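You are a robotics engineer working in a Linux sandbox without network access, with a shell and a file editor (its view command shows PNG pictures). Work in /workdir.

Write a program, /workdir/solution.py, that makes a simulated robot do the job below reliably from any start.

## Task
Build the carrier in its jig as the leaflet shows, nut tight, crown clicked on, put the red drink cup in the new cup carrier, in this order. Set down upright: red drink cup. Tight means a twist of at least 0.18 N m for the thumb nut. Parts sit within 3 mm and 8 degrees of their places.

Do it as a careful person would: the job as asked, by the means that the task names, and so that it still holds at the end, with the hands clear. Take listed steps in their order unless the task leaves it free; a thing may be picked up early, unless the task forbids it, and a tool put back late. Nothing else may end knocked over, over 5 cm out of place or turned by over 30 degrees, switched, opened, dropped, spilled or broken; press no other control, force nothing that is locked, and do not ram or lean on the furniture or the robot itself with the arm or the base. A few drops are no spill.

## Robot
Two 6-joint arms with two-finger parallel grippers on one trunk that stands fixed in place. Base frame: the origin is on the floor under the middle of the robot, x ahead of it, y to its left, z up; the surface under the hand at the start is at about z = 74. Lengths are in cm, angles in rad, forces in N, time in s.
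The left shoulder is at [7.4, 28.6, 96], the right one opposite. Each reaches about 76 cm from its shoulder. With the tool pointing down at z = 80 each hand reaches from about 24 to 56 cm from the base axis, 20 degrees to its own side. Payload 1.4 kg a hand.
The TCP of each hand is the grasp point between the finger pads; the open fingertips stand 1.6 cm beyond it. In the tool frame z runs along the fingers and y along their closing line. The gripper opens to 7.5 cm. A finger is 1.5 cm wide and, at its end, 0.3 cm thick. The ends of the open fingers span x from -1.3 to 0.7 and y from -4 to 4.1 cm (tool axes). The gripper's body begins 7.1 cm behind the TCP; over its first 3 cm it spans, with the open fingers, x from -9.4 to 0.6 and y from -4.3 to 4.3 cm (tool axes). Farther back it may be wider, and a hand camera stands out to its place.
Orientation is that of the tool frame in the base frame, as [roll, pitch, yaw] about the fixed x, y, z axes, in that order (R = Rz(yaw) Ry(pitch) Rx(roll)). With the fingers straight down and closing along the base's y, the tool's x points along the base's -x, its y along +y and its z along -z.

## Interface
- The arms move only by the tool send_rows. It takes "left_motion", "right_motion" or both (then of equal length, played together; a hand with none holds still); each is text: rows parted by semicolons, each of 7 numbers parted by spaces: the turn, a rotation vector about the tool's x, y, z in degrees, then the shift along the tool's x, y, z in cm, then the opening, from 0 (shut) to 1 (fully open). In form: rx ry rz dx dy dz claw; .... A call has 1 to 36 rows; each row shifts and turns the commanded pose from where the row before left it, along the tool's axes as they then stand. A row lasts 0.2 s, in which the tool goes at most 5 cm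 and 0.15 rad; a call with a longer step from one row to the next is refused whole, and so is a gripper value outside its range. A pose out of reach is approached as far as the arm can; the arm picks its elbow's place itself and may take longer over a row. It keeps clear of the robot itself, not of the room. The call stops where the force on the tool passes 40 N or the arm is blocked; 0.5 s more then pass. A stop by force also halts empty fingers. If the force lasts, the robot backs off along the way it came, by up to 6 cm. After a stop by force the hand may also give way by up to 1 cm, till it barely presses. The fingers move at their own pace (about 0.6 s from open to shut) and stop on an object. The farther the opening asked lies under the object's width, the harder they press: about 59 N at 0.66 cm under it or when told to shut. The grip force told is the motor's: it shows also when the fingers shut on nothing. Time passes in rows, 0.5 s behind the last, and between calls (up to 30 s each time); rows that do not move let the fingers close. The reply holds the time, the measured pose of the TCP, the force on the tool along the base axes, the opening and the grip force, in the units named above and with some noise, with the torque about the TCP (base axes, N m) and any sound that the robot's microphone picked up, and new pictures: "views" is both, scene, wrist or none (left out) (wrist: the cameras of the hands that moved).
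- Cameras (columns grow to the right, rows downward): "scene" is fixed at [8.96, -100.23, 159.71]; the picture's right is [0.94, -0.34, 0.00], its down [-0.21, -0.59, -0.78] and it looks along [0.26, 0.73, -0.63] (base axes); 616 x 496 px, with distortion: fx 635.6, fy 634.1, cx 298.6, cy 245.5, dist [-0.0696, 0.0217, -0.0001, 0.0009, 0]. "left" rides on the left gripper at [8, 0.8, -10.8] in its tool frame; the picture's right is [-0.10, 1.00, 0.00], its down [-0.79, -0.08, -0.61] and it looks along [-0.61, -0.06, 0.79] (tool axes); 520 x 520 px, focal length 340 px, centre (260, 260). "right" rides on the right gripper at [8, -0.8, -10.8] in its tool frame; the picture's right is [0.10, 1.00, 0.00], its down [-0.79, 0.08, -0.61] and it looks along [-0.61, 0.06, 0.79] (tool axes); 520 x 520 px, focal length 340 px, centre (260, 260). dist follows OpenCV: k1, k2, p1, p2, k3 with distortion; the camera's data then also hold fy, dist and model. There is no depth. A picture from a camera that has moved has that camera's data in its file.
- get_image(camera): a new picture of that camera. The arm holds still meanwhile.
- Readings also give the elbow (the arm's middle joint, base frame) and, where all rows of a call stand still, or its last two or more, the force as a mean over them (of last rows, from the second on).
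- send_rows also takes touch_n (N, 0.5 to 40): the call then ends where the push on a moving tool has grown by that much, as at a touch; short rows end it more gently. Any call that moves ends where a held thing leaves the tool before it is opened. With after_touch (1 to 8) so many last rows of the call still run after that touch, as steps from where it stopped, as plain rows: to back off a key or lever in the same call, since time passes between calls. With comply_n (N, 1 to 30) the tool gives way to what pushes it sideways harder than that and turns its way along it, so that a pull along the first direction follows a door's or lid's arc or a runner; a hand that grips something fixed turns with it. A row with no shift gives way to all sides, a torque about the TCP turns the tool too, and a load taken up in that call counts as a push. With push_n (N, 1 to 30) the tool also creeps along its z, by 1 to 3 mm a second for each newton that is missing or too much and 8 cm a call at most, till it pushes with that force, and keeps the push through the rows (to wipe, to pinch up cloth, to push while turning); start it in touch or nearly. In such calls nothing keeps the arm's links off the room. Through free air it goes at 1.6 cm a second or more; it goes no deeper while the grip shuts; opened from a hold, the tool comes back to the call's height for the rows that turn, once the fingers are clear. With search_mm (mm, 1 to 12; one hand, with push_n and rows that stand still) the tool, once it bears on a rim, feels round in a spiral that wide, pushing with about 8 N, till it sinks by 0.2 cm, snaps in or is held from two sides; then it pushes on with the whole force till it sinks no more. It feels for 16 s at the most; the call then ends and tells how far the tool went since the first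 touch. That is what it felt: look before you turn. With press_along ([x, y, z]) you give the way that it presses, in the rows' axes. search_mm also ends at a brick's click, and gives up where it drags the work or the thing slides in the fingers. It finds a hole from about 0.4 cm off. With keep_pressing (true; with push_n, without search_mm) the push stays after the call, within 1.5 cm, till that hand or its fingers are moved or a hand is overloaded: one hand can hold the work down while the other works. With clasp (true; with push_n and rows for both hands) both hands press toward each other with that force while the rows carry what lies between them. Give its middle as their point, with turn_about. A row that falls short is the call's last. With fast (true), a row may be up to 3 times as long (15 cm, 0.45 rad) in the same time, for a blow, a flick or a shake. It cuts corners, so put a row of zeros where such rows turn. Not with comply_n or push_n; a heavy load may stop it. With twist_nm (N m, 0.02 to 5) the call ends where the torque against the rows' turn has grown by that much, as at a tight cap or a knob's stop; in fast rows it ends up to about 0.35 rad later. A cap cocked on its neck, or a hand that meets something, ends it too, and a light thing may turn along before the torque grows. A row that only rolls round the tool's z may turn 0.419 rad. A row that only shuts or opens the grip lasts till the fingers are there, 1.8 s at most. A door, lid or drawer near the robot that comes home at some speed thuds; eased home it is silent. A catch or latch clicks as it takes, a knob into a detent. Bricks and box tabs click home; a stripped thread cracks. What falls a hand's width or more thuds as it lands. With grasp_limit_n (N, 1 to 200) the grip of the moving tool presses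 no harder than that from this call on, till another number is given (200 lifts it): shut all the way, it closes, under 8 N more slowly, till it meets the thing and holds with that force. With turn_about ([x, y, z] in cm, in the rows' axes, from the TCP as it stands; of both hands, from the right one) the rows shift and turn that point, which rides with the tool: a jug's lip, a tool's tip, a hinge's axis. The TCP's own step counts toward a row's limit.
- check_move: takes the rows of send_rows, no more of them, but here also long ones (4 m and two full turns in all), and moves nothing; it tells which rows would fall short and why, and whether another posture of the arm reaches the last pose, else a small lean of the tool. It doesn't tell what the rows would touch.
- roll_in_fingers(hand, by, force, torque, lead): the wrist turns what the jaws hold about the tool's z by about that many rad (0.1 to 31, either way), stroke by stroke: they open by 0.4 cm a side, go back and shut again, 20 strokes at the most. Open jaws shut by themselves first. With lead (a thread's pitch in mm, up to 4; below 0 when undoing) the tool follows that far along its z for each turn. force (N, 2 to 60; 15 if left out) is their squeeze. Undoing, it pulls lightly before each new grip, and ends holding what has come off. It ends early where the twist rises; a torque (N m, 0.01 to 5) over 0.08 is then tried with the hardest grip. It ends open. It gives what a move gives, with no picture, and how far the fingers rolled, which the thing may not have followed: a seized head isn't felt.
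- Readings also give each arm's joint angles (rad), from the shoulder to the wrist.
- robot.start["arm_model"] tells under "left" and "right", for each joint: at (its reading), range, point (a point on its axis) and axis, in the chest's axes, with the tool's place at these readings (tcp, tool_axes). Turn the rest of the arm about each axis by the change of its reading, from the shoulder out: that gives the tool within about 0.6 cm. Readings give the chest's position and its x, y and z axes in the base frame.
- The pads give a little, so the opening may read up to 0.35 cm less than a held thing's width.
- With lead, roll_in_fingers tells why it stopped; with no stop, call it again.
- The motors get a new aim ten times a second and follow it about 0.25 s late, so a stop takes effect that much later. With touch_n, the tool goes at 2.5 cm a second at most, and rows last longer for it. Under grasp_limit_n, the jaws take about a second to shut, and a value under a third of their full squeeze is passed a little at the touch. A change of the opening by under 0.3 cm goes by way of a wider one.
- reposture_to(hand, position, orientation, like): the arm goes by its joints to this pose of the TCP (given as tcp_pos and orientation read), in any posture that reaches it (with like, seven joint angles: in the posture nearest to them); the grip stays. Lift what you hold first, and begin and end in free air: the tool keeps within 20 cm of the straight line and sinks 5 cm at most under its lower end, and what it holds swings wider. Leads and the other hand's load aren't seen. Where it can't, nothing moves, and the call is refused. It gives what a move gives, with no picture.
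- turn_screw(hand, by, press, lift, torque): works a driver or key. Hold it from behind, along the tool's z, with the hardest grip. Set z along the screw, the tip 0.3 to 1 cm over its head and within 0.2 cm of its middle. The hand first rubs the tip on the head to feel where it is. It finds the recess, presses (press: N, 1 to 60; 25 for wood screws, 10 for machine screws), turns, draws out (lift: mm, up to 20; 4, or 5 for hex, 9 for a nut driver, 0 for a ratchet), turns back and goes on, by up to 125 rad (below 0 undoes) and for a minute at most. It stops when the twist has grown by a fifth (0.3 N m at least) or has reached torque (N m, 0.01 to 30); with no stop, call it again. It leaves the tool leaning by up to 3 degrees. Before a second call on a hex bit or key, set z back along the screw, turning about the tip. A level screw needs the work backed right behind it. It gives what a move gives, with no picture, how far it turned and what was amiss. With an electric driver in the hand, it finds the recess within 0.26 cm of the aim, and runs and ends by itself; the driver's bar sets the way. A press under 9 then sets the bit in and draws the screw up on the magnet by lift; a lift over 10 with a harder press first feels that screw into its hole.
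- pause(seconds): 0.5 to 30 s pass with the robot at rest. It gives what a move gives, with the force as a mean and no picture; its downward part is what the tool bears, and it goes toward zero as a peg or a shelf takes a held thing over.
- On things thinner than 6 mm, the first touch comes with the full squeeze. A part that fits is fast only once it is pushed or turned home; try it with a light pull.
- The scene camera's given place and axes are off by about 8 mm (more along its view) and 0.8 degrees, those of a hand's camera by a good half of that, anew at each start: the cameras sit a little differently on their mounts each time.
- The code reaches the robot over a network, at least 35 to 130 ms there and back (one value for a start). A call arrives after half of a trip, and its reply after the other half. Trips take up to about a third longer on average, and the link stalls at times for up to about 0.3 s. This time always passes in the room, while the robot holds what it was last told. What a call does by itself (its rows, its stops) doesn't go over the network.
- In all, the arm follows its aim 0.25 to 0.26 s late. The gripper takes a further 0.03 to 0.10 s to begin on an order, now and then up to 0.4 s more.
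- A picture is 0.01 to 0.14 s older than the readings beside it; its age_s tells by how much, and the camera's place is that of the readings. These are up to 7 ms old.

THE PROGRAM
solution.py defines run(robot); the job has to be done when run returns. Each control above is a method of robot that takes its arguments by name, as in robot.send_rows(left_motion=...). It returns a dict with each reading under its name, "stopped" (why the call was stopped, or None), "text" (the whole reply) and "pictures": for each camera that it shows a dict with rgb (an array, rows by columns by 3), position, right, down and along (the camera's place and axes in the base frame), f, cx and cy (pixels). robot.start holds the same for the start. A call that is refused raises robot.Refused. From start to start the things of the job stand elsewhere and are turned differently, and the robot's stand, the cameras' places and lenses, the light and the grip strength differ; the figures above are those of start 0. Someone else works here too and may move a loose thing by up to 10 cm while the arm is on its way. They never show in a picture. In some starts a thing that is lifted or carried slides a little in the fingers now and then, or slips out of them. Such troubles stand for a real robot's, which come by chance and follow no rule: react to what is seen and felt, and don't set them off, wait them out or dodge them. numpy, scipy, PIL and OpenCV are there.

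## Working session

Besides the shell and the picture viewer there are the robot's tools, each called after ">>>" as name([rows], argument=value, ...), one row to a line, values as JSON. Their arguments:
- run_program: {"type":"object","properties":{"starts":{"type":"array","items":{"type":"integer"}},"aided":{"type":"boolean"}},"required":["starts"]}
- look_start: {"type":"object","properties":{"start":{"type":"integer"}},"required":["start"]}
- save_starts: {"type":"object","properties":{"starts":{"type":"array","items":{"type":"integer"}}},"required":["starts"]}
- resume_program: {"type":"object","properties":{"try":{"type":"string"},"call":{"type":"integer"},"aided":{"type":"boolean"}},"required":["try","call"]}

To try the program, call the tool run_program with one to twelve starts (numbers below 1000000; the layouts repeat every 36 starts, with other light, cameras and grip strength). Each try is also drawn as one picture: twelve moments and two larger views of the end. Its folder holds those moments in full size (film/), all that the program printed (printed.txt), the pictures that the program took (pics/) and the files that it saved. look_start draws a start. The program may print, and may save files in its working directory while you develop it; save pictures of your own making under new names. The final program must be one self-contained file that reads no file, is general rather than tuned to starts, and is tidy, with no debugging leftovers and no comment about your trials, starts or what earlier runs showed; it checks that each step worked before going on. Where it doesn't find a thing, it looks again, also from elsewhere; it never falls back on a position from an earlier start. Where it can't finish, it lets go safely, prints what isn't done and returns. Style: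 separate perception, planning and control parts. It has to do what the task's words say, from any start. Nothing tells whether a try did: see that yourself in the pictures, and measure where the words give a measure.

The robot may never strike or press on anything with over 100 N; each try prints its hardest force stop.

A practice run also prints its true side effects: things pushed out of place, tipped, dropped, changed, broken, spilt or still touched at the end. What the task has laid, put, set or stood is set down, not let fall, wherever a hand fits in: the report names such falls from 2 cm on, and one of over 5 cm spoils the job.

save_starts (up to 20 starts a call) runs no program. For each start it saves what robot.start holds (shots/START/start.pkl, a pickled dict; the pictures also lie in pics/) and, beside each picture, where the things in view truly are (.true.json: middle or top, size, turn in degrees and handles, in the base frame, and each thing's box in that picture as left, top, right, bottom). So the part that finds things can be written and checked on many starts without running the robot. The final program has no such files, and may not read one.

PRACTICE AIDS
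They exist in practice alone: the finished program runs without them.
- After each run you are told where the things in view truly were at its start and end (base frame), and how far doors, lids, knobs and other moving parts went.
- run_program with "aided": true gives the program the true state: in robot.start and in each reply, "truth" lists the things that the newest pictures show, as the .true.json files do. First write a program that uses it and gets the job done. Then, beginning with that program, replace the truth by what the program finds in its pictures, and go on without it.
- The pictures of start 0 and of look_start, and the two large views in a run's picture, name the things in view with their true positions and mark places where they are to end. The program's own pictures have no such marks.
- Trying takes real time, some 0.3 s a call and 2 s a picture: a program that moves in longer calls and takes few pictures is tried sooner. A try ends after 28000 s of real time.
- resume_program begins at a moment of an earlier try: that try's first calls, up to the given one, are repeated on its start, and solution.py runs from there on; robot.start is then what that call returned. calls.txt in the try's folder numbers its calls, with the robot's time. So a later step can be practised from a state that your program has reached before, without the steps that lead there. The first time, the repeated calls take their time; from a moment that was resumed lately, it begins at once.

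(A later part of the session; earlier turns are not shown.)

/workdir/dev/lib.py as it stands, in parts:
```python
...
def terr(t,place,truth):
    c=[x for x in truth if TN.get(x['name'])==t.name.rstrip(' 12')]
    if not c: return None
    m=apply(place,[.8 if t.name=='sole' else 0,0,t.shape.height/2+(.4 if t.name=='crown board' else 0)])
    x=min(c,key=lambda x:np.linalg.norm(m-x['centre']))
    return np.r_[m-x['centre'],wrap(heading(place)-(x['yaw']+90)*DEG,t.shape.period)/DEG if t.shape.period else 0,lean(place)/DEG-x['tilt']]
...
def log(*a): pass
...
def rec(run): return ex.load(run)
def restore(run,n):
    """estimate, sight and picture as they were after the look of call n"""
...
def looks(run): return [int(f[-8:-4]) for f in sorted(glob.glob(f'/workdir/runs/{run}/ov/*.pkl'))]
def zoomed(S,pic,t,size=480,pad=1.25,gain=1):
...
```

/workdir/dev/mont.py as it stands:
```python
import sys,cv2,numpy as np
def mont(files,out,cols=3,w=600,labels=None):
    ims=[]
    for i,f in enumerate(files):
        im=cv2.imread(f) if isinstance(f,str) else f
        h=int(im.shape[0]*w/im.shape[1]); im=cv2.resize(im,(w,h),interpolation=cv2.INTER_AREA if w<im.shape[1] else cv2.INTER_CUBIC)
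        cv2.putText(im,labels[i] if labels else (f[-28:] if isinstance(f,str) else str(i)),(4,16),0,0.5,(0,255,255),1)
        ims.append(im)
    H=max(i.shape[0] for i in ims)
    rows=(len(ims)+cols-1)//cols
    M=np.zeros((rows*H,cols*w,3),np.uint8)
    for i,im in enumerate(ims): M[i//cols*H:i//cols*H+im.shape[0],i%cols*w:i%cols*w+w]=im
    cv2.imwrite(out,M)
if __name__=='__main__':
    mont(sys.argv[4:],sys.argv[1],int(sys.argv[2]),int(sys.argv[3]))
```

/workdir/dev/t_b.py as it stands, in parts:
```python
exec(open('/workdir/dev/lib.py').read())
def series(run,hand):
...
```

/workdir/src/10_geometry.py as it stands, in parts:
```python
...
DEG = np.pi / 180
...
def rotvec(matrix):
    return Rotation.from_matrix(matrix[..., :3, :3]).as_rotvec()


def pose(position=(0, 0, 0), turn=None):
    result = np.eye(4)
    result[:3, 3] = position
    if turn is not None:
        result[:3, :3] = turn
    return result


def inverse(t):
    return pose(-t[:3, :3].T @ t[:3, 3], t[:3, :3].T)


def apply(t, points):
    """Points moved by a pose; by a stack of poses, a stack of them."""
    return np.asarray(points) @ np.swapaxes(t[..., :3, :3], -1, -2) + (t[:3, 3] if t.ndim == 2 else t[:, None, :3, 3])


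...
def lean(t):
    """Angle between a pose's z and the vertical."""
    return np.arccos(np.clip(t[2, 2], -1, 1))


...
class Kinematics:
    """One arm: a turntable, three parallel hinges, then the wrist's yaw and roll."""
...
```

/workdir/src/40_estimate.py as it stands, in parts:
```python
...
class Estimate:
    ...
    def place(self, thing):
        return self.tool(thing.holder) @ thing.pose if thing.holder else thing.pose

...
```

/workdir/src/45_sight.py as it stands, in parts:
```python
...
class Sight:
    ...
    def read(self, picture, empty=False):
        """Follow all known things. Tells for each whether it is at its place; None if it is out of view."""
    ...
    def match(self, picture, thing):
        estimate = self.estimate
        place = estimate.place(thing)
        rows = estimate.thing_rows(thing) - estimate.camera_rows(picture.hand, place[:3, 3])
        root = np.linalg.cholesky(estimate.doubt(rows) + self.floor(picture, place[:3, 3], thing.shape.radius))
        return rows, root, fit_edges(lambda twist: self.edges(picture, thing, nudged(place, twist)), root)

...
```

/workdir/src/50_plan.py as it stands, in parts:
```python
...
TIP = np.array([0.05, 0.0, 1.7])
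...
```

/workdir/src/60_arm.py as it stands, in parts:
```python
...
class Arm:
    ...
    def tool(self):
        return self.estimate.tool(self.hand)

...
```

View /workdir/dev/m1.png

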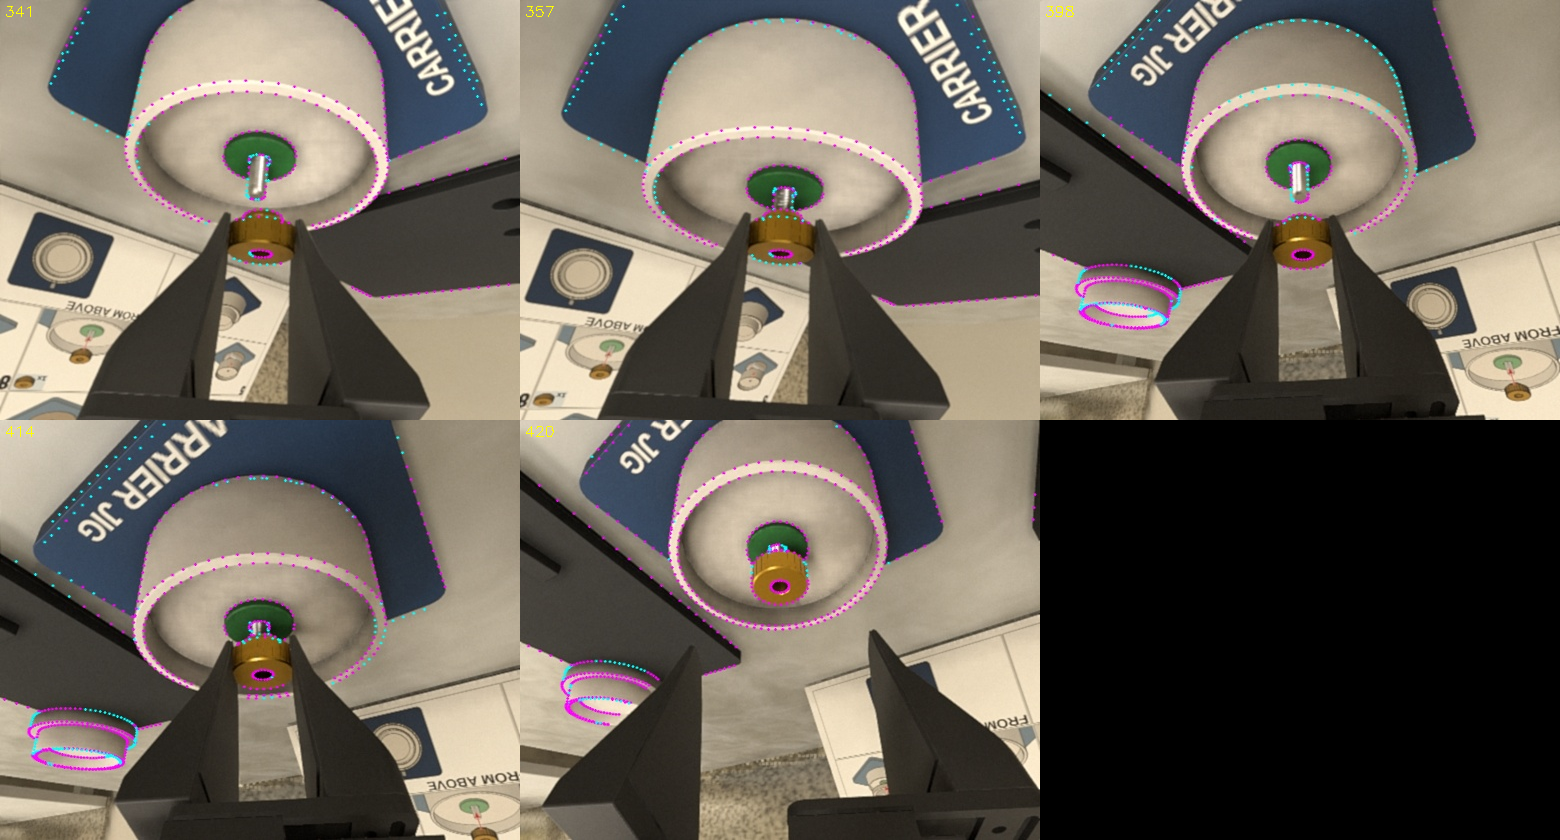

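```bash
cd /workdir/dev; cat > /tmp/t6.py <<'EOF'
exec(open('/workdir/dev/lib.py').read())
run=sys.argv[1];L=looks(run)
for n in map(int,sys.argv[2:]):
    n=max(k for k in L if k<=n);E,S,pic,d=restore(run,n);tr=d['truth']
    ref=terr(E['shell'],E['shell'].pose,tr) if E['shell'].built else terr(E['jig'],E['jig'].pose,tr)
    s=f'{n} {pic.hand[0]} '
    for k in ('jig','sole','shell','washer','nut'):
        t=E[k]
        if t.pose is None: continue
        e=terr(t,E.place(t),tr)
        if e is not None: s+=f"{k} {np.round((e-ref)[:3]*10,1)} t{lean(E.place(t))/DEG:.1f} "
    print(s.replace('  ',' ').replace('[ ','['),'ref',ref[:3],'mount',E.errors[pic.hand][E.MOUNT][3:])
EOF
python3 /tmp/t6.py 034_start32 69 106 243 270 281 319 341 357 376 398 414 420 446 547 566 575 632 800 1043 1420 1473; cat ../src/45_sight.py | sed -n 1,215p
```

```text
69 l jig [0. 0. 0.] t0.1 sole [0. 0.4 0.5] t0.4 shell [-0.1 0.6 0.1] t0.0 washer [-0.4 -0.8 0.5] t0.1 nut [-0.8 -1.8 0.2] t0.0  ref [ 0.85  0.18 -0.03] mount [ 0.    0.02 -0.24]
106 l jig [0. 0. 0.] t0.2 sole [0.7 0.3 1. ] t0.3 shell [0.1 0.7 0.1] t0.0 washer [-0.5 -0.8 0.5] t0.1 nut [-1. -1.8 0.2] t0.0  ref [ 0.89  0.13 -0.03] mount [-0.01  0.05 -0.24]
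243 r jig [0. 0. 0.] t0.1 sole [0.7 0.4 0.9] t0.3 shell [-0.5 0.9 0.2] t0.1 washer [-0.3 -0.6 0.3] t0.0 nut [-0.3 -1.7 0.3] t0.0  ref [ 0.83  0.19 -0.03] mount [-0.49  0.13  0.68]
269 l jig [0. 0. 0.] t0.1 sole [0.7 0.2 0.9] t0.3 shell [-0.8 0.7 0.6] t0.5 washer [-0.4 -0.5 0.3] t0.0 nut [-0.2 -1.8 0.3] t0.0  ref [ 0.84  0.21 -0.03] mount [-0.01  0.06 -0.25]
281 l jig [0.4 -0.2 -0.2] t0.1 sole [-0.3 0.9 0.7] t0.3 shell [0. 0. 0.] t0.1 washer [-0.1 -0.6 0.1] t0.0 nut [0.2 -2.  0.1] t0.0  ref [ 0.8   0.23 -0.01] mount [-0.02  0.06 -0.25]
319 l jig [2. -0.4 -0.8] t0.1 sole [0.1 -1.  0.2] t0.3 shell [0. 0. 0.] t0.2 washer [-0.1 -0.5 0.3] t0.4 nut [0.8 -1.6 -0.4] t0.0  ref [0.65 0.14 0.04] mount [-0.01  0.06 -0.25]
341 r jig [1.5 0. -0.7] t0.2 sole [-0.2 -0.8 0.3] t0.4 shell [0. 0. 0.] t0.2 washer [0.5 -0.6 -0.5] t0.4 nut [0.4 -0.2 0.5] t0.5  ref [0.68 0.11 0.02] mount [-0.49  0.11  0.67]
357 r jig [1.3 0.4 -0.7] t0.2 sole [-0.2 -0.8 0.3] t0.4 shell [0. 0. 0.] t0.2 washer [0.5 -0.5 -0.5] t0.3 nut [0. -0.  0.3] t0.1  ref [0.7  0.07 0.03] mount [-0.49  0.11  0.67]
376 r jig [1.5 0.5 -0.9] t0.2 sole [0.9 -0.7 0.1] t0.4 shell [0. 0. 0.] t0.3 washer [0.5 -0.3 -0.5] t0.3 nut [-0.  1.1 -0.5] t0.0  ref [0.66 0.09 0.05] mount [-0.48  0.11  0.67]
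398 l jig [1.3 0.1 -0.7] t0.2 sole [0.8 -0.8 0.3] t0.3 shell [0. 0. 0.] t0.2 washer [0.3 -0.6 -0.3] t0.3 nut [-0.3 0.1 0.7] t0.3  ref [ 0.71 -0.02  0.03] mount [-0.01  0.06 -0.25]
414 l jig [2.3 0.7 -0.7] t0.2 sole [-0.2 0.1 0.3] t0.3 shell [0. 0. 0.] t0.2 washer [0.3 0.4 -0.3] t0.3 nut [-0.3 0.3 0.5] t0.4  ref [ 0.62 -0.18  0.03] mount [-0.01  0.06 -0.25]
420 l jig [0.9 0.1 -0.7] t0.2 sole [0.8 0.1 0.3] t0.3 shell [0. 0. 0.] t0.2 washer [0.3 0.4 -0.3] t0.3 nut [-2.  1.8 2. ] t1.4  ref [ 0.75 -0.06  0.03] mount [-0.01  0.06 -0.25]
446 l jig [2.3 -0.2 -1.6] t0.2 sole [3.1 -0.2 -0.6] t0.3 shell [0. 0. 0.] t0.2 washer [-2.3  0.6 -25.2] t0.7 nut [-1.6 1.5 0.7] t0.2  ref [ 0.62 -0.08  0.12] mount [-0.01  0.06 -0.25]
542 l jig [3.3 -0. -1.6] t0.2 sole [2.2 -0.3 -0.6] t0.3 shell [0. 0. 0.] t0.2 washer [1.6 -1. -1.9] t1.0 nut [-1.1 0.8 0.7] t0.9  ref [ 0.56 -0.56  0.13] mount [-0.01  0.06 -0.25]
565 l jig [2.7 -0. -1.5] t0.2 sole [4.6 -1.2 -0.5] t0.3 shell [0. 0. 0.] t0.2 washer [0.6 -0.6 -0.3] t0.4 nut [0.4 0.2 0.8] t0.2  ref [ 0.63 -0.6   0.11] mount [-0.01  0.06 -0.25]
567 l jig [2.9 -0.1 -1.5] t0.2 sole [4.8 -1.3 -0.5] t0.3 shell [0. 0. 0.] t0.2 washer [0.7 -0.7 -0.5] t0.4 nut [-0.6 0.5 0.3] t0.4  ref [ 0.61 -0.61  0.11] mount [-0.01  0.06 -0.25]
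632 l jig [3. -0.7 -1.6] t0.3 sole [3.9 -1.4 -0.6] t0.3 shell [0. 0. 0.] t0.2 washer [1.1 -0.9 -0.8] t0.3 nut [-1.2 -0.6 0.5] t0.3  ref [ 0.63 -0.91  0.13] mount [-0.01  0.06 -0.25]
797 l jig [2.1 -0.8 -1.2] t0.3 sole [3.5 -1.6 -0.2] t0.3 shell [0. 0. 0.] t0.3 washer [-0.3 -1. -0.5] t0.3 nut [-0.1 -0.3 -0. ] t0.9  ref [ 0.76 -1.3   0.09] mount [-0.01  0.06 -0.26]
1043 l jig [3.6 -0.7 -1.6] t0.3 sole [4.7 -2.1 -0.6] t0.3 shell [0. 0. 0.] t0.2 washer [0.3 -1.1 -0.9] t0.4 nut [-0.1 -0.4 0.5] t1.0  ref [ 0.67 -2.05  0.12] mount [-0.01  0.06 -0.26]
1418 r jig [0.5 -1.8 0.4] t0.8 sole [3.8 -0.6 0.5] t0.3 shell [0. 0. 0.] t0.3 washer [-0.5 -0.3 0. ] t0.5 nut [0.3 -0.8 0. ] t1.2  ref [ 0.84 -2.54  0.01] mount [-0.48  0.12  0.67]
1473 r jig [2.1 0.6 -0.7] t0.6 sole [5.3 0.5 -0.1] t0.3 shell [0. 0. 0.] t0.3 washer [1.  1. -0.5] t0.4 nut [0.4 -1.  0.7] t0.9  ref [ 0.77 -2.88  0.07] mount [-0.48  0.11  0.67]


# ======================================================================================
# Perception: following known things and finding the others
# ======================================================================================

class Sight:
    """Reads pictures into the estimate."""

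    SUPPORT = {"sole": 0.6, "crown": 0.55, "cup": 0.55, "nut": 0.55, "jig": 0.58, "sole board": 0.8, "crown board": 0.8}

    def __init__(self, estimate):
        self.estimate, self.shown = estimate, []

    def read(self, picture, empty=False):
        """Follow all known things. Tells for each whether it is at its place; None if it is out of view."""
        if empty:
            self.calibrate(picture)
        picture.mask_gripper(self.estimate.mount(picture.hand))
        picture.mask_deck(self.estimate.camera(picture.hand))
        self.align(picture)
        seen = {thing: self.follow(picture, thing) for thing in self.estimate.known()}
        self.shown = [thing for thing, there in seen.items() if there]
        for thing, there in seen.items():
            if there is not None:
                thing.misses = 0 if there else thing.misses + 1
        return seen

    def edges(self, picture, thing, place, solids=None):
        estimate = self.estimate
        camera = estimate.camera(picture.hand)
        eye = apply(inverse(place), camera[:3, 3])
        contours = [contour for solid in solids or thing.shape.solids for contour in solid.contours(eye)]
        blockers, ray = [(thing.shape, place)], unit(camera[:3, 3] - place[:3, 3])
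        for other in estimate.known():
            where = estimate.place(other)
            apart = np.linalg.norm(np.cross(where[:3, 3] - place[:3, 3], ray))
            if other is not thing and not other.shape.flat and \
                    apart < 1.4 * (thing.shape.radius + other.shape.radius) + other.shape.height:
                blockers.append((other.shape, where))
        return Edges(picture, camera, contours, place, blockers)

    def in_view(self, picture, thing):
        place = self.estimate.place(thing)
        local = apply(inverse(self.estimate.camera(picture.hand)), place[:3, 3])
        return (abs(local[:2]).max() < 0.8 * local[2] + 1.5 * thing.shape.radius and np.linalg.norm(local) < 62
                and self.edges(picture, thing, place).share > 0.2)

    def floor(self, picture, point, radius):
        """The covariance of what one fit gets wrong however many edges it has."""
        sight = point - self.estimate.camera(picture.hand)[:3, 3]
        pixel = np.linalg.norm(sight) / picture.focal
        floor = np.diag([(0.6 * pixel / radius) ** 2] * 3 + [(0.2 * pixel) ** 2] * 3)
        floor[3:, 3:] += np.outer(sight, sight) * (0.2 * pixel / radius) ** 2
        return floor

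    def calibrate(self, picture):
        """Find from the empty fingers' contours how the camera sits on its hand."""
        estimate, hand, contours = self.estimate, picture.hand, []
        for finger in finger_contours(hand, picture.width):
            middle = finger[[1, 2, 5]].mean(0)
            for a, b, count in zip(finger, finger[1:], (12, 10, 2, 4, 8, 8)):
                points = a + (np.arange(count)[:, None] + 0.5) / count * (b - a)
                out = (a + b) / 2 - middle if count < 5 else np.sign(middle[1]) * (1 if a[0] > 0 else -1) * Y
                contours.append((points, np.tile(b - a, (count, 1)), np.tile(out, (count, 1)), "dark", 1.0))
        tool, camera = estimate.tool(hand), estimate.camera(hand)
        rows = estimate.tool_rows(hand, tool[:3, 3]) - estimate.camera_rows(hand, tool[:3, 3])
        root = np.linalg.cholesky(estimate.doubt(rows) + self.floor(picture, tool[:3, 3], 4.0))
        fit = fit_edges(lambda twist: Edges(picture, camera, contours, nudged(tool, twist), masked=False), root)
        if fit and fit.support > 0.6 and fit.surprise < 30:
            estimate.absorb(rows, root, fit)

    def align(self, picture):
        """Set the camera roughly right on all large things at once, so that none is mistaken alone."""
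        estimate = self.estimate
        things = [thing for thing in estimate.known() if thing.shape.radius > 4 and not thing.holder
                  and not thing.misses and self.in_view(picture, thing)]
        if len(things) < 2:
            return
        origin = things[0].pose[:3, 3]
        rows = estimate.thing_rows(things[0]) - estimate.camera_rows(picture.hand, origin)
        if not things[0].shape.period:
            rows[2] = estimate.thing_rows(estimate["jig"])[2] - estimate.camera_rows(picture.hand, origin)[2]

        def edges_at(twist):
            move = nudged(pose(origin), twist) @ pose(-origin)
            first, *others = [self.edges(picture, thing, move @ thing.pose) for thing in things]
            return first.join(others, origin + twist[3:])

        fit = fit_edges(edges_at, np.linalg.cholesky(2 * estimate.doubt(rows) + self.floor(picture, origin, 5.0)))
        if fit and fit.support > 0.5:
            estimate.impose(rows, fit.twist, [0.4 * DEG] * 3 + [0.12] * 3, wary=False)

    def match(self, picture, thing):
        estimate = self.estimate
        place = estimate.place(thing)
        rows = estimate.thing_rows(thing) - estimate.camera_rows(picture.hand, place[:3, 3])
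        root = np.linalg.cholesky(estimate.doubt(rows) + self.floor(picture, place[:3, 3], thing.shape.radius))
        return rows, root, fit_edges(lambda twist: self.edges(picture, thing, nudged(place, twist)), root)

    def convincing(self, thing, fit):
        return fit is not None and fit.support > self.SUPPORT.get(thing.name, 0.65) and fit.surprise < 28

    def follow(self, picture, thing):
        if thing.name == "cup" and thing.holder == picture.hand:
            return self.follow_drink(picture, thing)
        if not self.in_view(picture, thing):
            return None
        rows, root, fit = self.match(picture, thing)
        if thing.name == "sole" and not (thing.built or thing.holder) and fit and self.orient(picture, thing, fit):
            rows, root, fit = self.match(picture, thing)
        if fit is None or fit.share < 0.2:
            return None
        if not self.convincing(thing, fit) and fit.share > 0.45:
            before = self.estimate.covariance.copy()
            self.estimate.loosen(thing, [1.5 * DEG] * 3 + [0.2] * 3)
            rows, root, wider = self.match(picture, thing)
            if self.convincing(thing, wider) and wider.support > min(fit.support + 0.1, 0.8):
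                fit = wider
            else:
                self.estimate.covariance = before
        if self.convincing(thing, fit):
            self.estimate.absorb(rows, root, fit)
            thing.sightings += 1
            if not (thing.built or thing.holder or thing.shape.flat):
                self.rest(thing)
            return True
        place = self.estimate.place(thing)
        near = np.linalg.norm((place - self.estimate.camera(picture.hand))[:3, 3]) < 30 + 6 * thing.shape.radius
        return False if fit.share > 0.45 and near and (thing.holder or not self.grazes(picture, place)) else None

    def follow_drink(self, picture, cup):
        """Of the clear cup in a hand only the level round of its drink shows well; its size tells how far off it is."""
        estimate, place, camera = self.estimate, self.estimate.place(cup), self.estimate.camera(picture.hand)
        middle, eye = apply(place, DRINK_LEVEL * Z), camera[:3, 3]
        points = [picture.on_level(camera, pixel, middle[2]) for pixel in picture.border(cup.shape.colour)]
        if len(points) < 200 or any(point is None for point in points):
            return False
        points = np.array(points)[:, :2]
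        centre = np.linalg.lstsq(np.c_[2 * points, np.ones(len(points))], (points ** 2).sum(1), rcond=None)[0][:2]
        radii = np.linalg.norm(points - centre, axis=1)
        seen = eye + (np.r_[centre, middle[2]] - eye) * DRINK_RADIUS / radii.mean()
        rows = np.c_[-skew(middle - place[:3, 3]), np.eye(3)] @ estimate.thing_rows(cup)
        rows -= estimate.camera_rows(picture.hand, middle)[3:]
        return bool(radii.std() < 0.07 * radii.mean() and estimate.impose(rows, seen - middle, [0.08, 0.08, 0.17]))

    def grazes(self, picture, place):
        """Whether the camera is so low that a thing at this place would show against the room."""
        return unit((self.estimate.camera(picture.hand) - place)[:3, 3])[2] < 0.33

    def orient(self, picture, thing, fit):
        """A round thing's narrow key is easily mistaken, so try it at all headings. True if another is better."""
        place, keys = nudged(thing.pose, fit.twist), [s for s in thing.shape.solids if not s.outline.radius]
        turns, scores = np.arange(0, 360, 2) * DEG, []
        for turn in turns:
            edges = self.edges(picture, thing, place @ pose(turn=rot(turn * Z)), keys)
            offsets, clear = edges.measure(2.5) if len(edges.points) else (0, np.zeros(0))
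            scores.append(edges.weights @ (clear * np.exp(-(offsets / 1.8) ** 2) - 0.3))
        best = int(np.argmax(scores))
        log("    orient", round(turns[best] / DEG), scores[best], scores[0])  #D
        if scores[best] < max(scores[-1], *scores[:2]) + 1.5:
            return False
        self.estimate.loosen(thing, [0, 0, 2 * DEG, 0.1, 0.1, 0])
        thing.pose = thing.pose @ pose(turn=rot(turns[best] * Z + fit.twist[2] * Z))
        return True

    def rest(self, thing):
        """A loose thing that seems to rest flat on the table or a board is taken to do so."""
        estimate, shape, levels = self.estimate, thing.shape, [TABLE]
        for other in estimate.known():
            point = apply(inverse(other.pose), thing.pose[:3, 3]) * [1, 1, 0]
            if other.built and gap(other.pose, thing.pose) < other.shape.radius + shape.radius:
                return
            if other.shape.flat and other.shape.solids[0].depth(point + 0.6 * Z) > -0.3:
                top = TABLE + other.shape.height
                levels = [top, top + {"washer": 0.8, "magnet": -0.8}.get(thing.kind, 0)]
        rows, axis = estimate.thing_rows(thing), thing.pose[:3, 2]
        if shape.waist and abs(axis[2]) < 0.5:
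            tilts, slant, foot = np.cross(axis, Z)[None], -axis[2:], thing.pose[2, 3] - shape.radius
        else:
            tilts, slant = np.eye(3)[:2], np.cross(axis, Z)[:2] * np.sign(axis[2])
            foot = thing.pose[2, 3] - shape.height * (axis[2] < 0)
        doubt, misses = np.sqrt(estimate.doubt(rows)[5, 5]), np.array(levels) - foot
        miss, *others = sorted(set(misses), key=abs)
        plain = doubt < 0.25 and abs(miss) < 0.15 + 2 * doubt and all(abs(other) > 0.3 + 3 * doubt for other in others)
        if plain and np.linalg.norm(slant) < 4 * DEG + 0.1 / shape.radius:
            estimate.impose(np.vstack([tilts @ rows[:3], rows[5]]), np.r_[slant, miss],
                            [0.3 * DEG] * len(slant) + [0.03], wary=False)

    # ---- finding

    def spots(self, picture, thing):
        """Places where the thing may show."""
        camera, shape, spots = self.estimate.camera(picture.hand), thing.shape, []
        if thing.last is not None and shape.radius > 3 and not shape.flat and self.over_jig(thing.last):
            spots = [pose((*thing.last[:2, 3], z), rot(heading(thing.last) * Z))
                     for z in seat_height(thing.name) + np.arange(0.3, 5.0, 1.0) if z < thing.last[2, 3] + 1]
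        if not shape.colour:
            return spots + self.scan(picture, thing)
        ranked, middle = [], shape.height * (0.6 if thing.name == "cup" else 0.3)
        for pixel, area in picture.blobs(shape.colour):
            ends = [picture.on_level(camera, pixel, TABLE + middle + z) for z in (7.0, 0.7)]
            if ends[0] is None or np.linalg.norm(ends[1] - camera[:3, 3]) > 52 + shape.radius or area <= 25:
                continue
            for point in self.landings(thing, np.linspace(*ends, 43) - middle * Z):
                size = np.sqrt(area / np.pi) * apply(inverse(camera), point)[2] / picture.focal / shape.radius
                if (0.35 if shape.radius > 3 else 0.5) < size < 1.9:
                    ranked.append((abs(np.log(size)), *point))
        return spots + [pose(point) for _, *point in sorted(ranked)[:5]]

    def over_jig(self, place):
        jig = self.estimate["jig"]
        return jig.pose is not None and gap(place, jig.pose) < jig.shape.radius + 2

    def landings(self, thing, line):
```

```bash
cd /workdir/dev; cat > /tmp/t7.py <<'EOF'
exec(open('/workdir/dev/lib.py').read())
run=sys.argv[1];L=looks(run);ims=[]
for n in map(int,sys.argv[3:]):
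    n=max(k for k in L if k<=n);E,S,pic,d=restore(run,n);t=E[sys.argv[2]]
    rows,root,fit=S.match(pic,t)
    print(n,fit and (round(fit.support,2),round(fit.share,2),round(fit.surprise,1)),terr(t,E.place(t),d['truth'])-terr(E['shell'],E['shell'].pose,d['truth']),pic.width)
    ims.append(zoomed(S,pic,t,380,1.6))
cv2.imwrite('/workdir/dev/m1.png',np.vstack([np.hstack(ims[i:i+4]) for i in range(0,len(ims),4)]))
EOF
python3 /tmp/t7.py 034_start32 nut 341 357 414 1836 1838 1877 2042 2078; sed -n 150,250p ../src/30_vision.py
```

```text
341 (np.float64(0.65), np.float64(0.57), np.float64(0.2)) [ 0.04 -0.02  0.05  0.    0.28] 2.58
357 (np.float64(0.55), np.float64(0.57), np.float64(0.3)) [ 0.   -0.    0.03  0.   -1.14] 2.58
414 (np.float64(0.68), np.float64(0.51), np.float64(0.6)) [-0.03  0.03  0.05  0.   -0.82] 2.42
1836 (np.float64(0.58), np.float64(0.55), np.float64(0.6)) [ 0.11  0.11 -0.03  0.   -0.75] 2.44
1838 (np.float64(0.52), np.float64(0.55), np.float64(0.5)) [ 0.06  0.16 -0.01  0.   -0.05] 2.44
1877 (np.float64(0.54), np.float64(0.55), np.float64(4.1)) [ 0.32  0.98 -0.06  0.   -0.85] 2.44
2042 (np.float64(0.53), np.float64(0.56), np.float64(0.3)) [-0.04 -0.04  0.02  0.   -0.37] 2.58
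2078 (np.float64(0.45), np.float64(0.59), np.float64(2.5)) [ 0.44  0.66 -0.07  0.   -0.46] 2.58
            agree = field[..., 0] * normals[:, :1] + field[..., 1] * normals[:, 1:]
            agree = agree * agree * agree
            total = total + self.weights[pick][rows] @ (abs(agree) if tone == "any" else np.maximum(agree, -0.2))
        return total / self.weights[pick].sum()

    def measure(self, reach):
        """Distance along each normal to the likeliest edge in the picture, and how clear that is."""
        steps = np.arange(-np.ceil(reach) - 2.5, np.ceil(reach) + 2.6, 0.5)
        line = self.pixels[:, None] + steps[:, None] * self.normals[:, None]
        aside = np.c_[-self.normals[:, 1], self.normals[:, 0]][:, None]
        left, middle, right = (sample(self.picture.colours, line + k * aside) for k in (-1.2, 0, 1.2))
        profile = (left + middle + right) / 3
        rise = np.linalg.norm(profile[:, 5:-3] - profile[:, 3:-5], axis=2)
        slant = np.linalg.norm(left - right, axis=2)[:, 4:-4] / 2.4
        clear = rise ** 2 / (rise ** 2 + (1.5 + 2.5 * self.picture.grain) ** 2 + 3 * slant ** 2)
        for tone in set(self.tones) - {"any"}:
            rows = self.tones == tone
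            values = sample(self.picture.tone(tone), line[rows])
            clear[rows] *= ramp(values[:, :-8] - values[:, 8:], 0, 0.5)
        clear[:, 1:-1] *= (rise[:, 1:-1] >= rise[:, 2:]) & (rise[:, 1:-1] >= rise[:, :-2])
        clear[:, [0, -1]] = 0
        steps = steps[4:-4]
        best = np.clip((clear * (rise + 5) ** 0.4 * np.exp(-(steps / reach) ** 2)).argmax(1), 1, len(steps) - 2)
        rows = np.arange(len(best))
        before, peak, after = (rise[rows, best + k] for k in (-1, 0, 1))
        fine = np.clip(0.5 * (before - after) / np.minimum(before - 2 * peak + after, -1e-6), -1, 1)
        return steps[best] + 0.5 * fine, clear[rows, best]


@dataclass
class Fit:
    """A fitted twist, as a multiple of the prior's root, with what is left of the prior's spread."""
    steps: np.ndarray
    spread: np.ndarray
    twist: np.ndarray
    support: float
    share: float

    @property
    def surprise(self):
        return self.steps @ self.steps

    @property
    def merit(self):
        return self.support + 0.2 * self.share - 0.005 * self.surprise


def fit_edges(edges_at, root):
    """Find the twist that lays edges_at(twist) on the picture; root is a root of its prior covariance."""
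    edges = edges_at(np.zeros(6))
    if len(edges.points) < 8:
        return None
    sight = edges.points.mean(0) - edges.camera[:3, 3]
    across = np.linalg.svd(sight[None])[2][1:]
    pixel = np.linalg.norm(sight) / edges.picture.focal
    pull = across @ np.c_[-skew(edges.points.mean(0) - edges.origin), np.eye(3)] @ root
    spread = pull @ pull.T + (0.3 * pixel) ** 2 * np.eye(2)
    gain = pull.T @ np.linalg.inv(spread)
    slopes = edges.slopes()[:, :6] @ root
    reach = np.clip(2.5 + 2 * np.sqrt((slopes @ (np.eye(6) - gain @ pull) * slopes).sum(1).mean()), 3, 14)
    extent, starts = min(3.5 * np.sqrt(np.linalg.eigvalsh(spread)[-1]), 3.0), [np.zeros(2)]
    if extent > 3 * pixel:
        line = np.linspace(-extent, extent, min(int(extent / pixel) * 2 + 1, 41))
        shifts = grid(line, line)
        score, starts = edges.scan(shifts @ across) - 0.008 * (shifts @ np.linalg.inv(spread) * shifts).sum(1), []
        floor = score.max() - 0.25
        while len(starts) < 3 and score.max() > floor:
            starts.append(shifts[score.argmax()])
            score[np.linalg.norm(shifts - starts[-1], axis=1) < 4.5 * pixel] = -9
    best = None
    for start in starts:
        fit = refine(edges_at, root, np.r_[gain @ start, 0], reach)
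        if fit and (best is None or fit.merit > best.merit):
            best = fit
        if best and best.support > 0.88:
            break
    return best


def refine(edges_at, root, steps, reach):
    """Gauss-Newton with a narrowing search. The seventh step is how much blur swells the thing."""
    scale = np.block([[root, np.zeros((6, 1))], [np.zeros((1, 6)), 0.25]])
    while True:
        edges = edges_at(root @ steps[:6])
        if len(edges.points) < 8:
            return None
        offsets, clear = edges.measure(reach)
        slopes = edges.slopes() @ scale
        wanted = offsets + slopes[:, :6] @ steps[:6]
        trust = edges.weights * clear * min(1, 60 / len(offsets)) / max(0.4, reach / 8) ** 2
        for width in (reach, reach / 2, reach / 3):
            weights = trust / (1 + ((wanted - slopes @ steps) / width) ** 2) ** 2
            information = np.eye(7) + slopes.T @ (slopes * weights[:, None])
            steps = np.linalg.solve(information, slopes.T @ (weights * wanted))
        if reach < 2.3:
            break
        reach = max(0.7 * reach, 2.0)
    fits = (abs(wanted - slopes @ steps) < 1.1) * ramp(clear, 0.1, 0.5)
    weights = edges.weights ** 2
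    return Fit(steps[:6], np.linalg.inv(information)[:6, :6], root @ steps[:6],
               fits @ weights / weights.sum(), edges.share)
```

View /workdir/dev/m1.png

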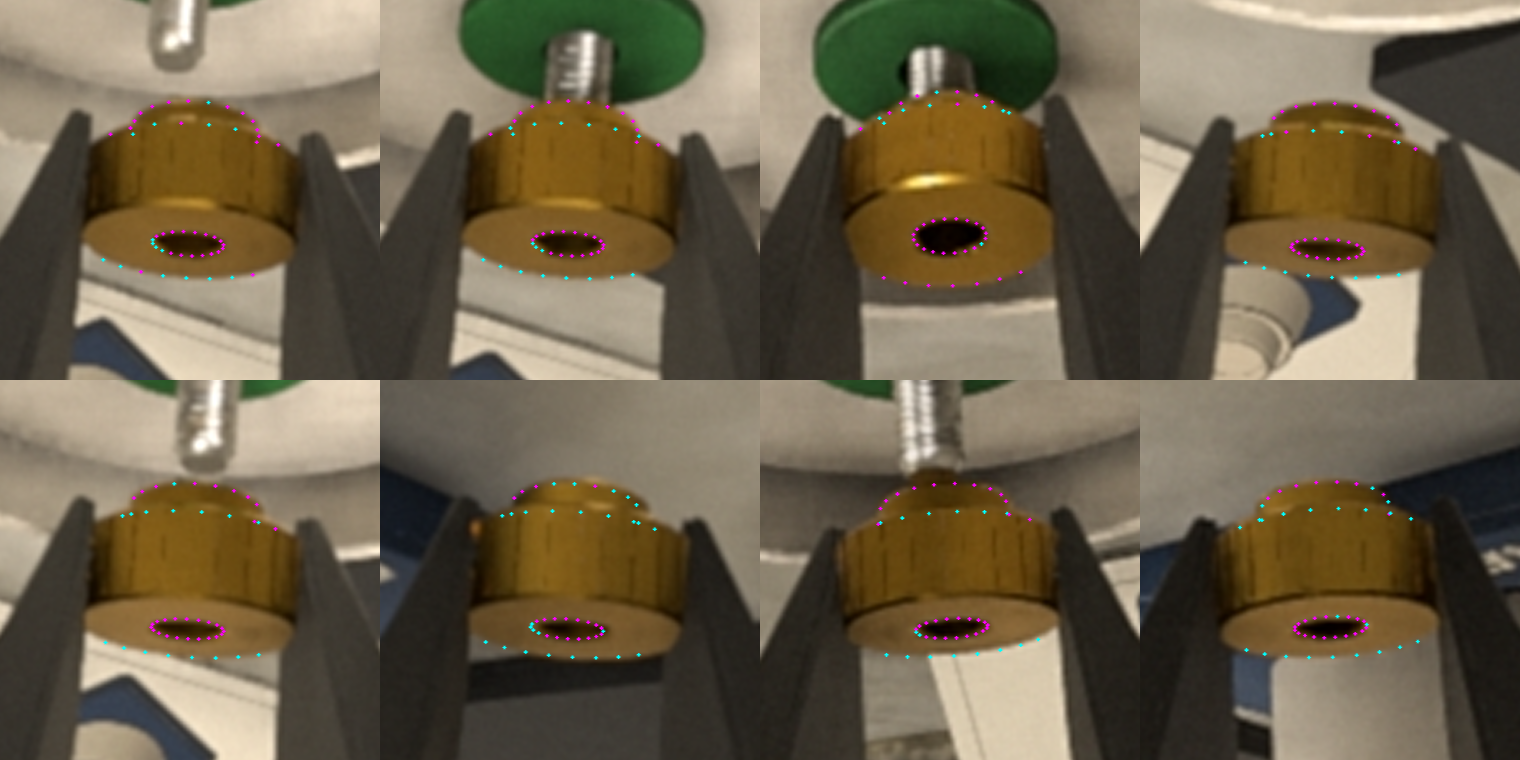

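```bash
cd /workdir/dev; cat > /tmp/t8.py <<'EOF'
exec(open('/workdir/dev/lib.py').read())
for run,n0 in (('034_start24',839),('034_start53',799),('034_start61',689),('034_start39',1001),('034_start43',925),('034_start48',None),('034_start57',None)):
    L=rec(run)
    if n0 is None: n0=[int(l.split()[0]) for l in open(f'/workdir/runs/{run}/log.txt') if 'pressed' in l][-1]
    E,S,pic,d=restore(run,n0);h=pic.hand;T0=E.tool(h);print(run,'y axis',T0[:3,1],'cup in tool',E['cup'].pose[:3,3],'tip in cup',apply(inverse(E.place(E['cup']))@T0,TIP))
    for n in range(n0,n0+5):
        name,k,r=L[n];q=np.array(r[h+'_joint angles'])[Kinematics.JOINTS];T=E.tool(h,q)
        c=[x for x in r['truth'] if 'drink' in x['name']]
        print('  ',n,len(k.get(h+'_motion','').split(';')),apply(inverse(T0)@T,TIP)-TIP,rotvec(inverse(T0)@T)/DEG,r[h+'_width'],c and (c[0]['centre'],c[0]['tilt']))
EOF
python3 /tmp/t8.py
```

```text
034_start24 y axis [-0.4  -0.92  0.01] cup in tool [-2.73  0.05  2.94] tip in cup [ 0.2  -1.09  2.84]
   839 1 [-0.  0.  0.] [0. 0. 0.] 6.46 ([54.6, 4.9, 85.1], 1)
   840 1 [ 0.43 -0.25  0.02] [0.63 1.6  1.13] 7.45 ([54.6, 4.9, 85.0], 0)
   841 19 [  1.14  -0.44 -10.26] [1.65 3.11 2.14] 7.45 ([54.3, 5.3, 85.0], 0)
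   842 7 [  3.2   -0.51 -12.32] [2.4  3.29 3.2 ] 7.45 ([54.3, 5.3, 85.0], 0)
   843 1 [  3.2   -0.51 -12.32] [2.4  3.29 3.2 ] 7.45 ([54.3, 5.3, 85.0], 0)
034_start53 y axis [-0.44 -0.9  -0.01] cup in tool [-2.93  0.06  2.87] tip in cup [ 0.23 -1.25  2.94]
   799 1 [-0. -0.  0.] [0. 0. 0.] 6.51 ([44.5, 5.1, 85.1], 0)
   800 1 [ 0.45  0.02 -0.09] [-0.03  1.5   0.38] 7.5 ([44.6, 5.1, 85.0], 0)
   801 19 [ 0.76 -0.18 -9.73] [0.87 2.94 1.07] 7.5 ([44.4, 5.3, 85.0], 0)
   802 7 [  2.6   -0.32 -11.54] [1.45 2.68 1.72] 7.5 ([44.4, 5.3, 85.0], 0)
   803 1 [  2.57  -0.34 -11.58] [1.49 2.68 1.68] 7.5 ([44.4, 5.3, 85.0], 0)
034_start61 y axis [0.94 0.34 0.  ] cup in tool [-2.79 -0.01  3.03] tip in cup [0.37 1.03 2.94]
   689 1 [-0.  0.  0.] [0. 0. 0.] 6.45 ([44.6, 0.0, 85.0], 1)
   690 1 [ 0.35  0.12 -0.09] [-0.29  1.09 -0.28] 7.5 ([44.7, 0.0, 85.0], 0)
   691 19 [ 0.53  0.28 -9.43] [-0.69  0.94 -0.95] 7.5 ([44.8, -0.2, 85.0], 0)
   692 7 [  1.96   0.3  -10.9 ] [-0.89  0.9  -1.15] 7.5 ([44.8, -0.2, 85.0], 0)
   693 1 [  2.02   0.31 -10.96] [-0.97  0.89 -1.23] 7.5 ([44.8, -0.2, 85.0], 0)
034_start39 y axis [ 0.86  0.5  -0.  ] cup in tool [-2.96  0.05  2.7 ] tip in cup [-0.91  1.08  2.84]
   1001 1 [-0. -0. -0.] [0. 0. 0.] 6.5 ([39.4, 5.1, 85.0], 1)
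   1002 1 [ 0.42 -0.01 -0.11] [-0.04  1.32 -0.33] 7.48 ([39.5, 5.1, 85.0], 0)
   1003 18 [ 0.31 -0.4  -9.38] [0.82 1.45 0.29] 7.48 ([39.5, 4.8, 85.0], 0)
   1004 7 [  1.4   -0.54 -10.6 ] [1.43 1.49 0.66] 7.48 ([39.5, 4.8, 85.0], 0)
   1005 1 [  1.4   -0.54 -10.6 ] [1.43 1.49 0.66] 7.48 ([39.5, 4.8, 85.0], 0)
034_start43 y axis [-0.32 -0.95 -0.01] cup in tool [-2.77  0.06  3.1 ] tip in cup [ 0.02 -1.02  2.98]
   925 1 [ 0. -0. -0.] [0. 0. 0.] 6.46 ([49.6, 5.3, 85.2], 1)
   926 1 [ 0.53 -0.15 -0.1 ] [0.27 1.56 0.81] 7.46 ([49.6, 5.3, 85.0], 0)
   927 19 [ 1.1  -0.22 -9.45] [0.59 2.69 1.31] 7.46 ([49.4, 5.4, 85.0], 0)
   928 7 [  2.68  -0.31 -11.14] [0.92 2.92 2.03] 7.46 ([49.4, 5.4, 85.0], 0)
   929 1 [  2.68  -0.31 -11.14] [0.92 2.92 2.03] 7.46 ([49.4, 5.4, 85.0], 0)
034_start48 y axis [-0.36 -0.93 -0.  ] cup in tool [-2.92  0.07  3.06] tip in cup [-0.37 -1.09  3.06]
   748 1 [-0.  0. -0.] [0. 0. 0.] 6.54 ([44.6, 5.0, 85.0], 0)
   749 1 [0.37 0.02 0.04] [0.03 1.11 0.48] 7.49 ([44.6, 5.0, 85.0], 0)
   750 18 [ 0.61 -0.06 -9.29] [0.44 2.35 0.66] 7.49 ([44.6, 5.0, 85.0], 0)
   751 7 [  1.97  -0.12 -10.65] [0.28 2.33 0.49] 7.49 ([44.6, 5.0, 85.0], 0)
   752 1 [  2.01  -0.12 -10.68] [0.32 2.33 0.53] 7.49 ([44.6, 5.0, 85.0], 0)
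034_start57 y axis [0.94 0.34 0.01] cup in tool [-2.56  0.02  3.08] tip in cup [0.3  0.82 2.82]
   900 1 [-0. -0. -0.] [0. 0. 0.] 6.49 ([44.7, -4.8, 85.0], 1)
   901 1 [ 0.44  0.02 -0.09] [-0.19  1.48 -0.03] 7.49 ([44.7, -4.8, 85.0], 0)
   902 18 [ 0.49  0.05 -9.7 ] [-0.61  1.55 -0.19] 7.49 ([44.7, -4.8, 85.0], 0)
   903 7 [  2.1   -0.51 -11.34] [-1.04  1.3  -1.28] 7.49 ([44.7, -4.8, 85.0], 0)
   904 1 [  2.13  -0.51 -11.37] [-1.08  1.28 -1.32] 7.49 ([44.7, -4.8, 85.0], 0)
```

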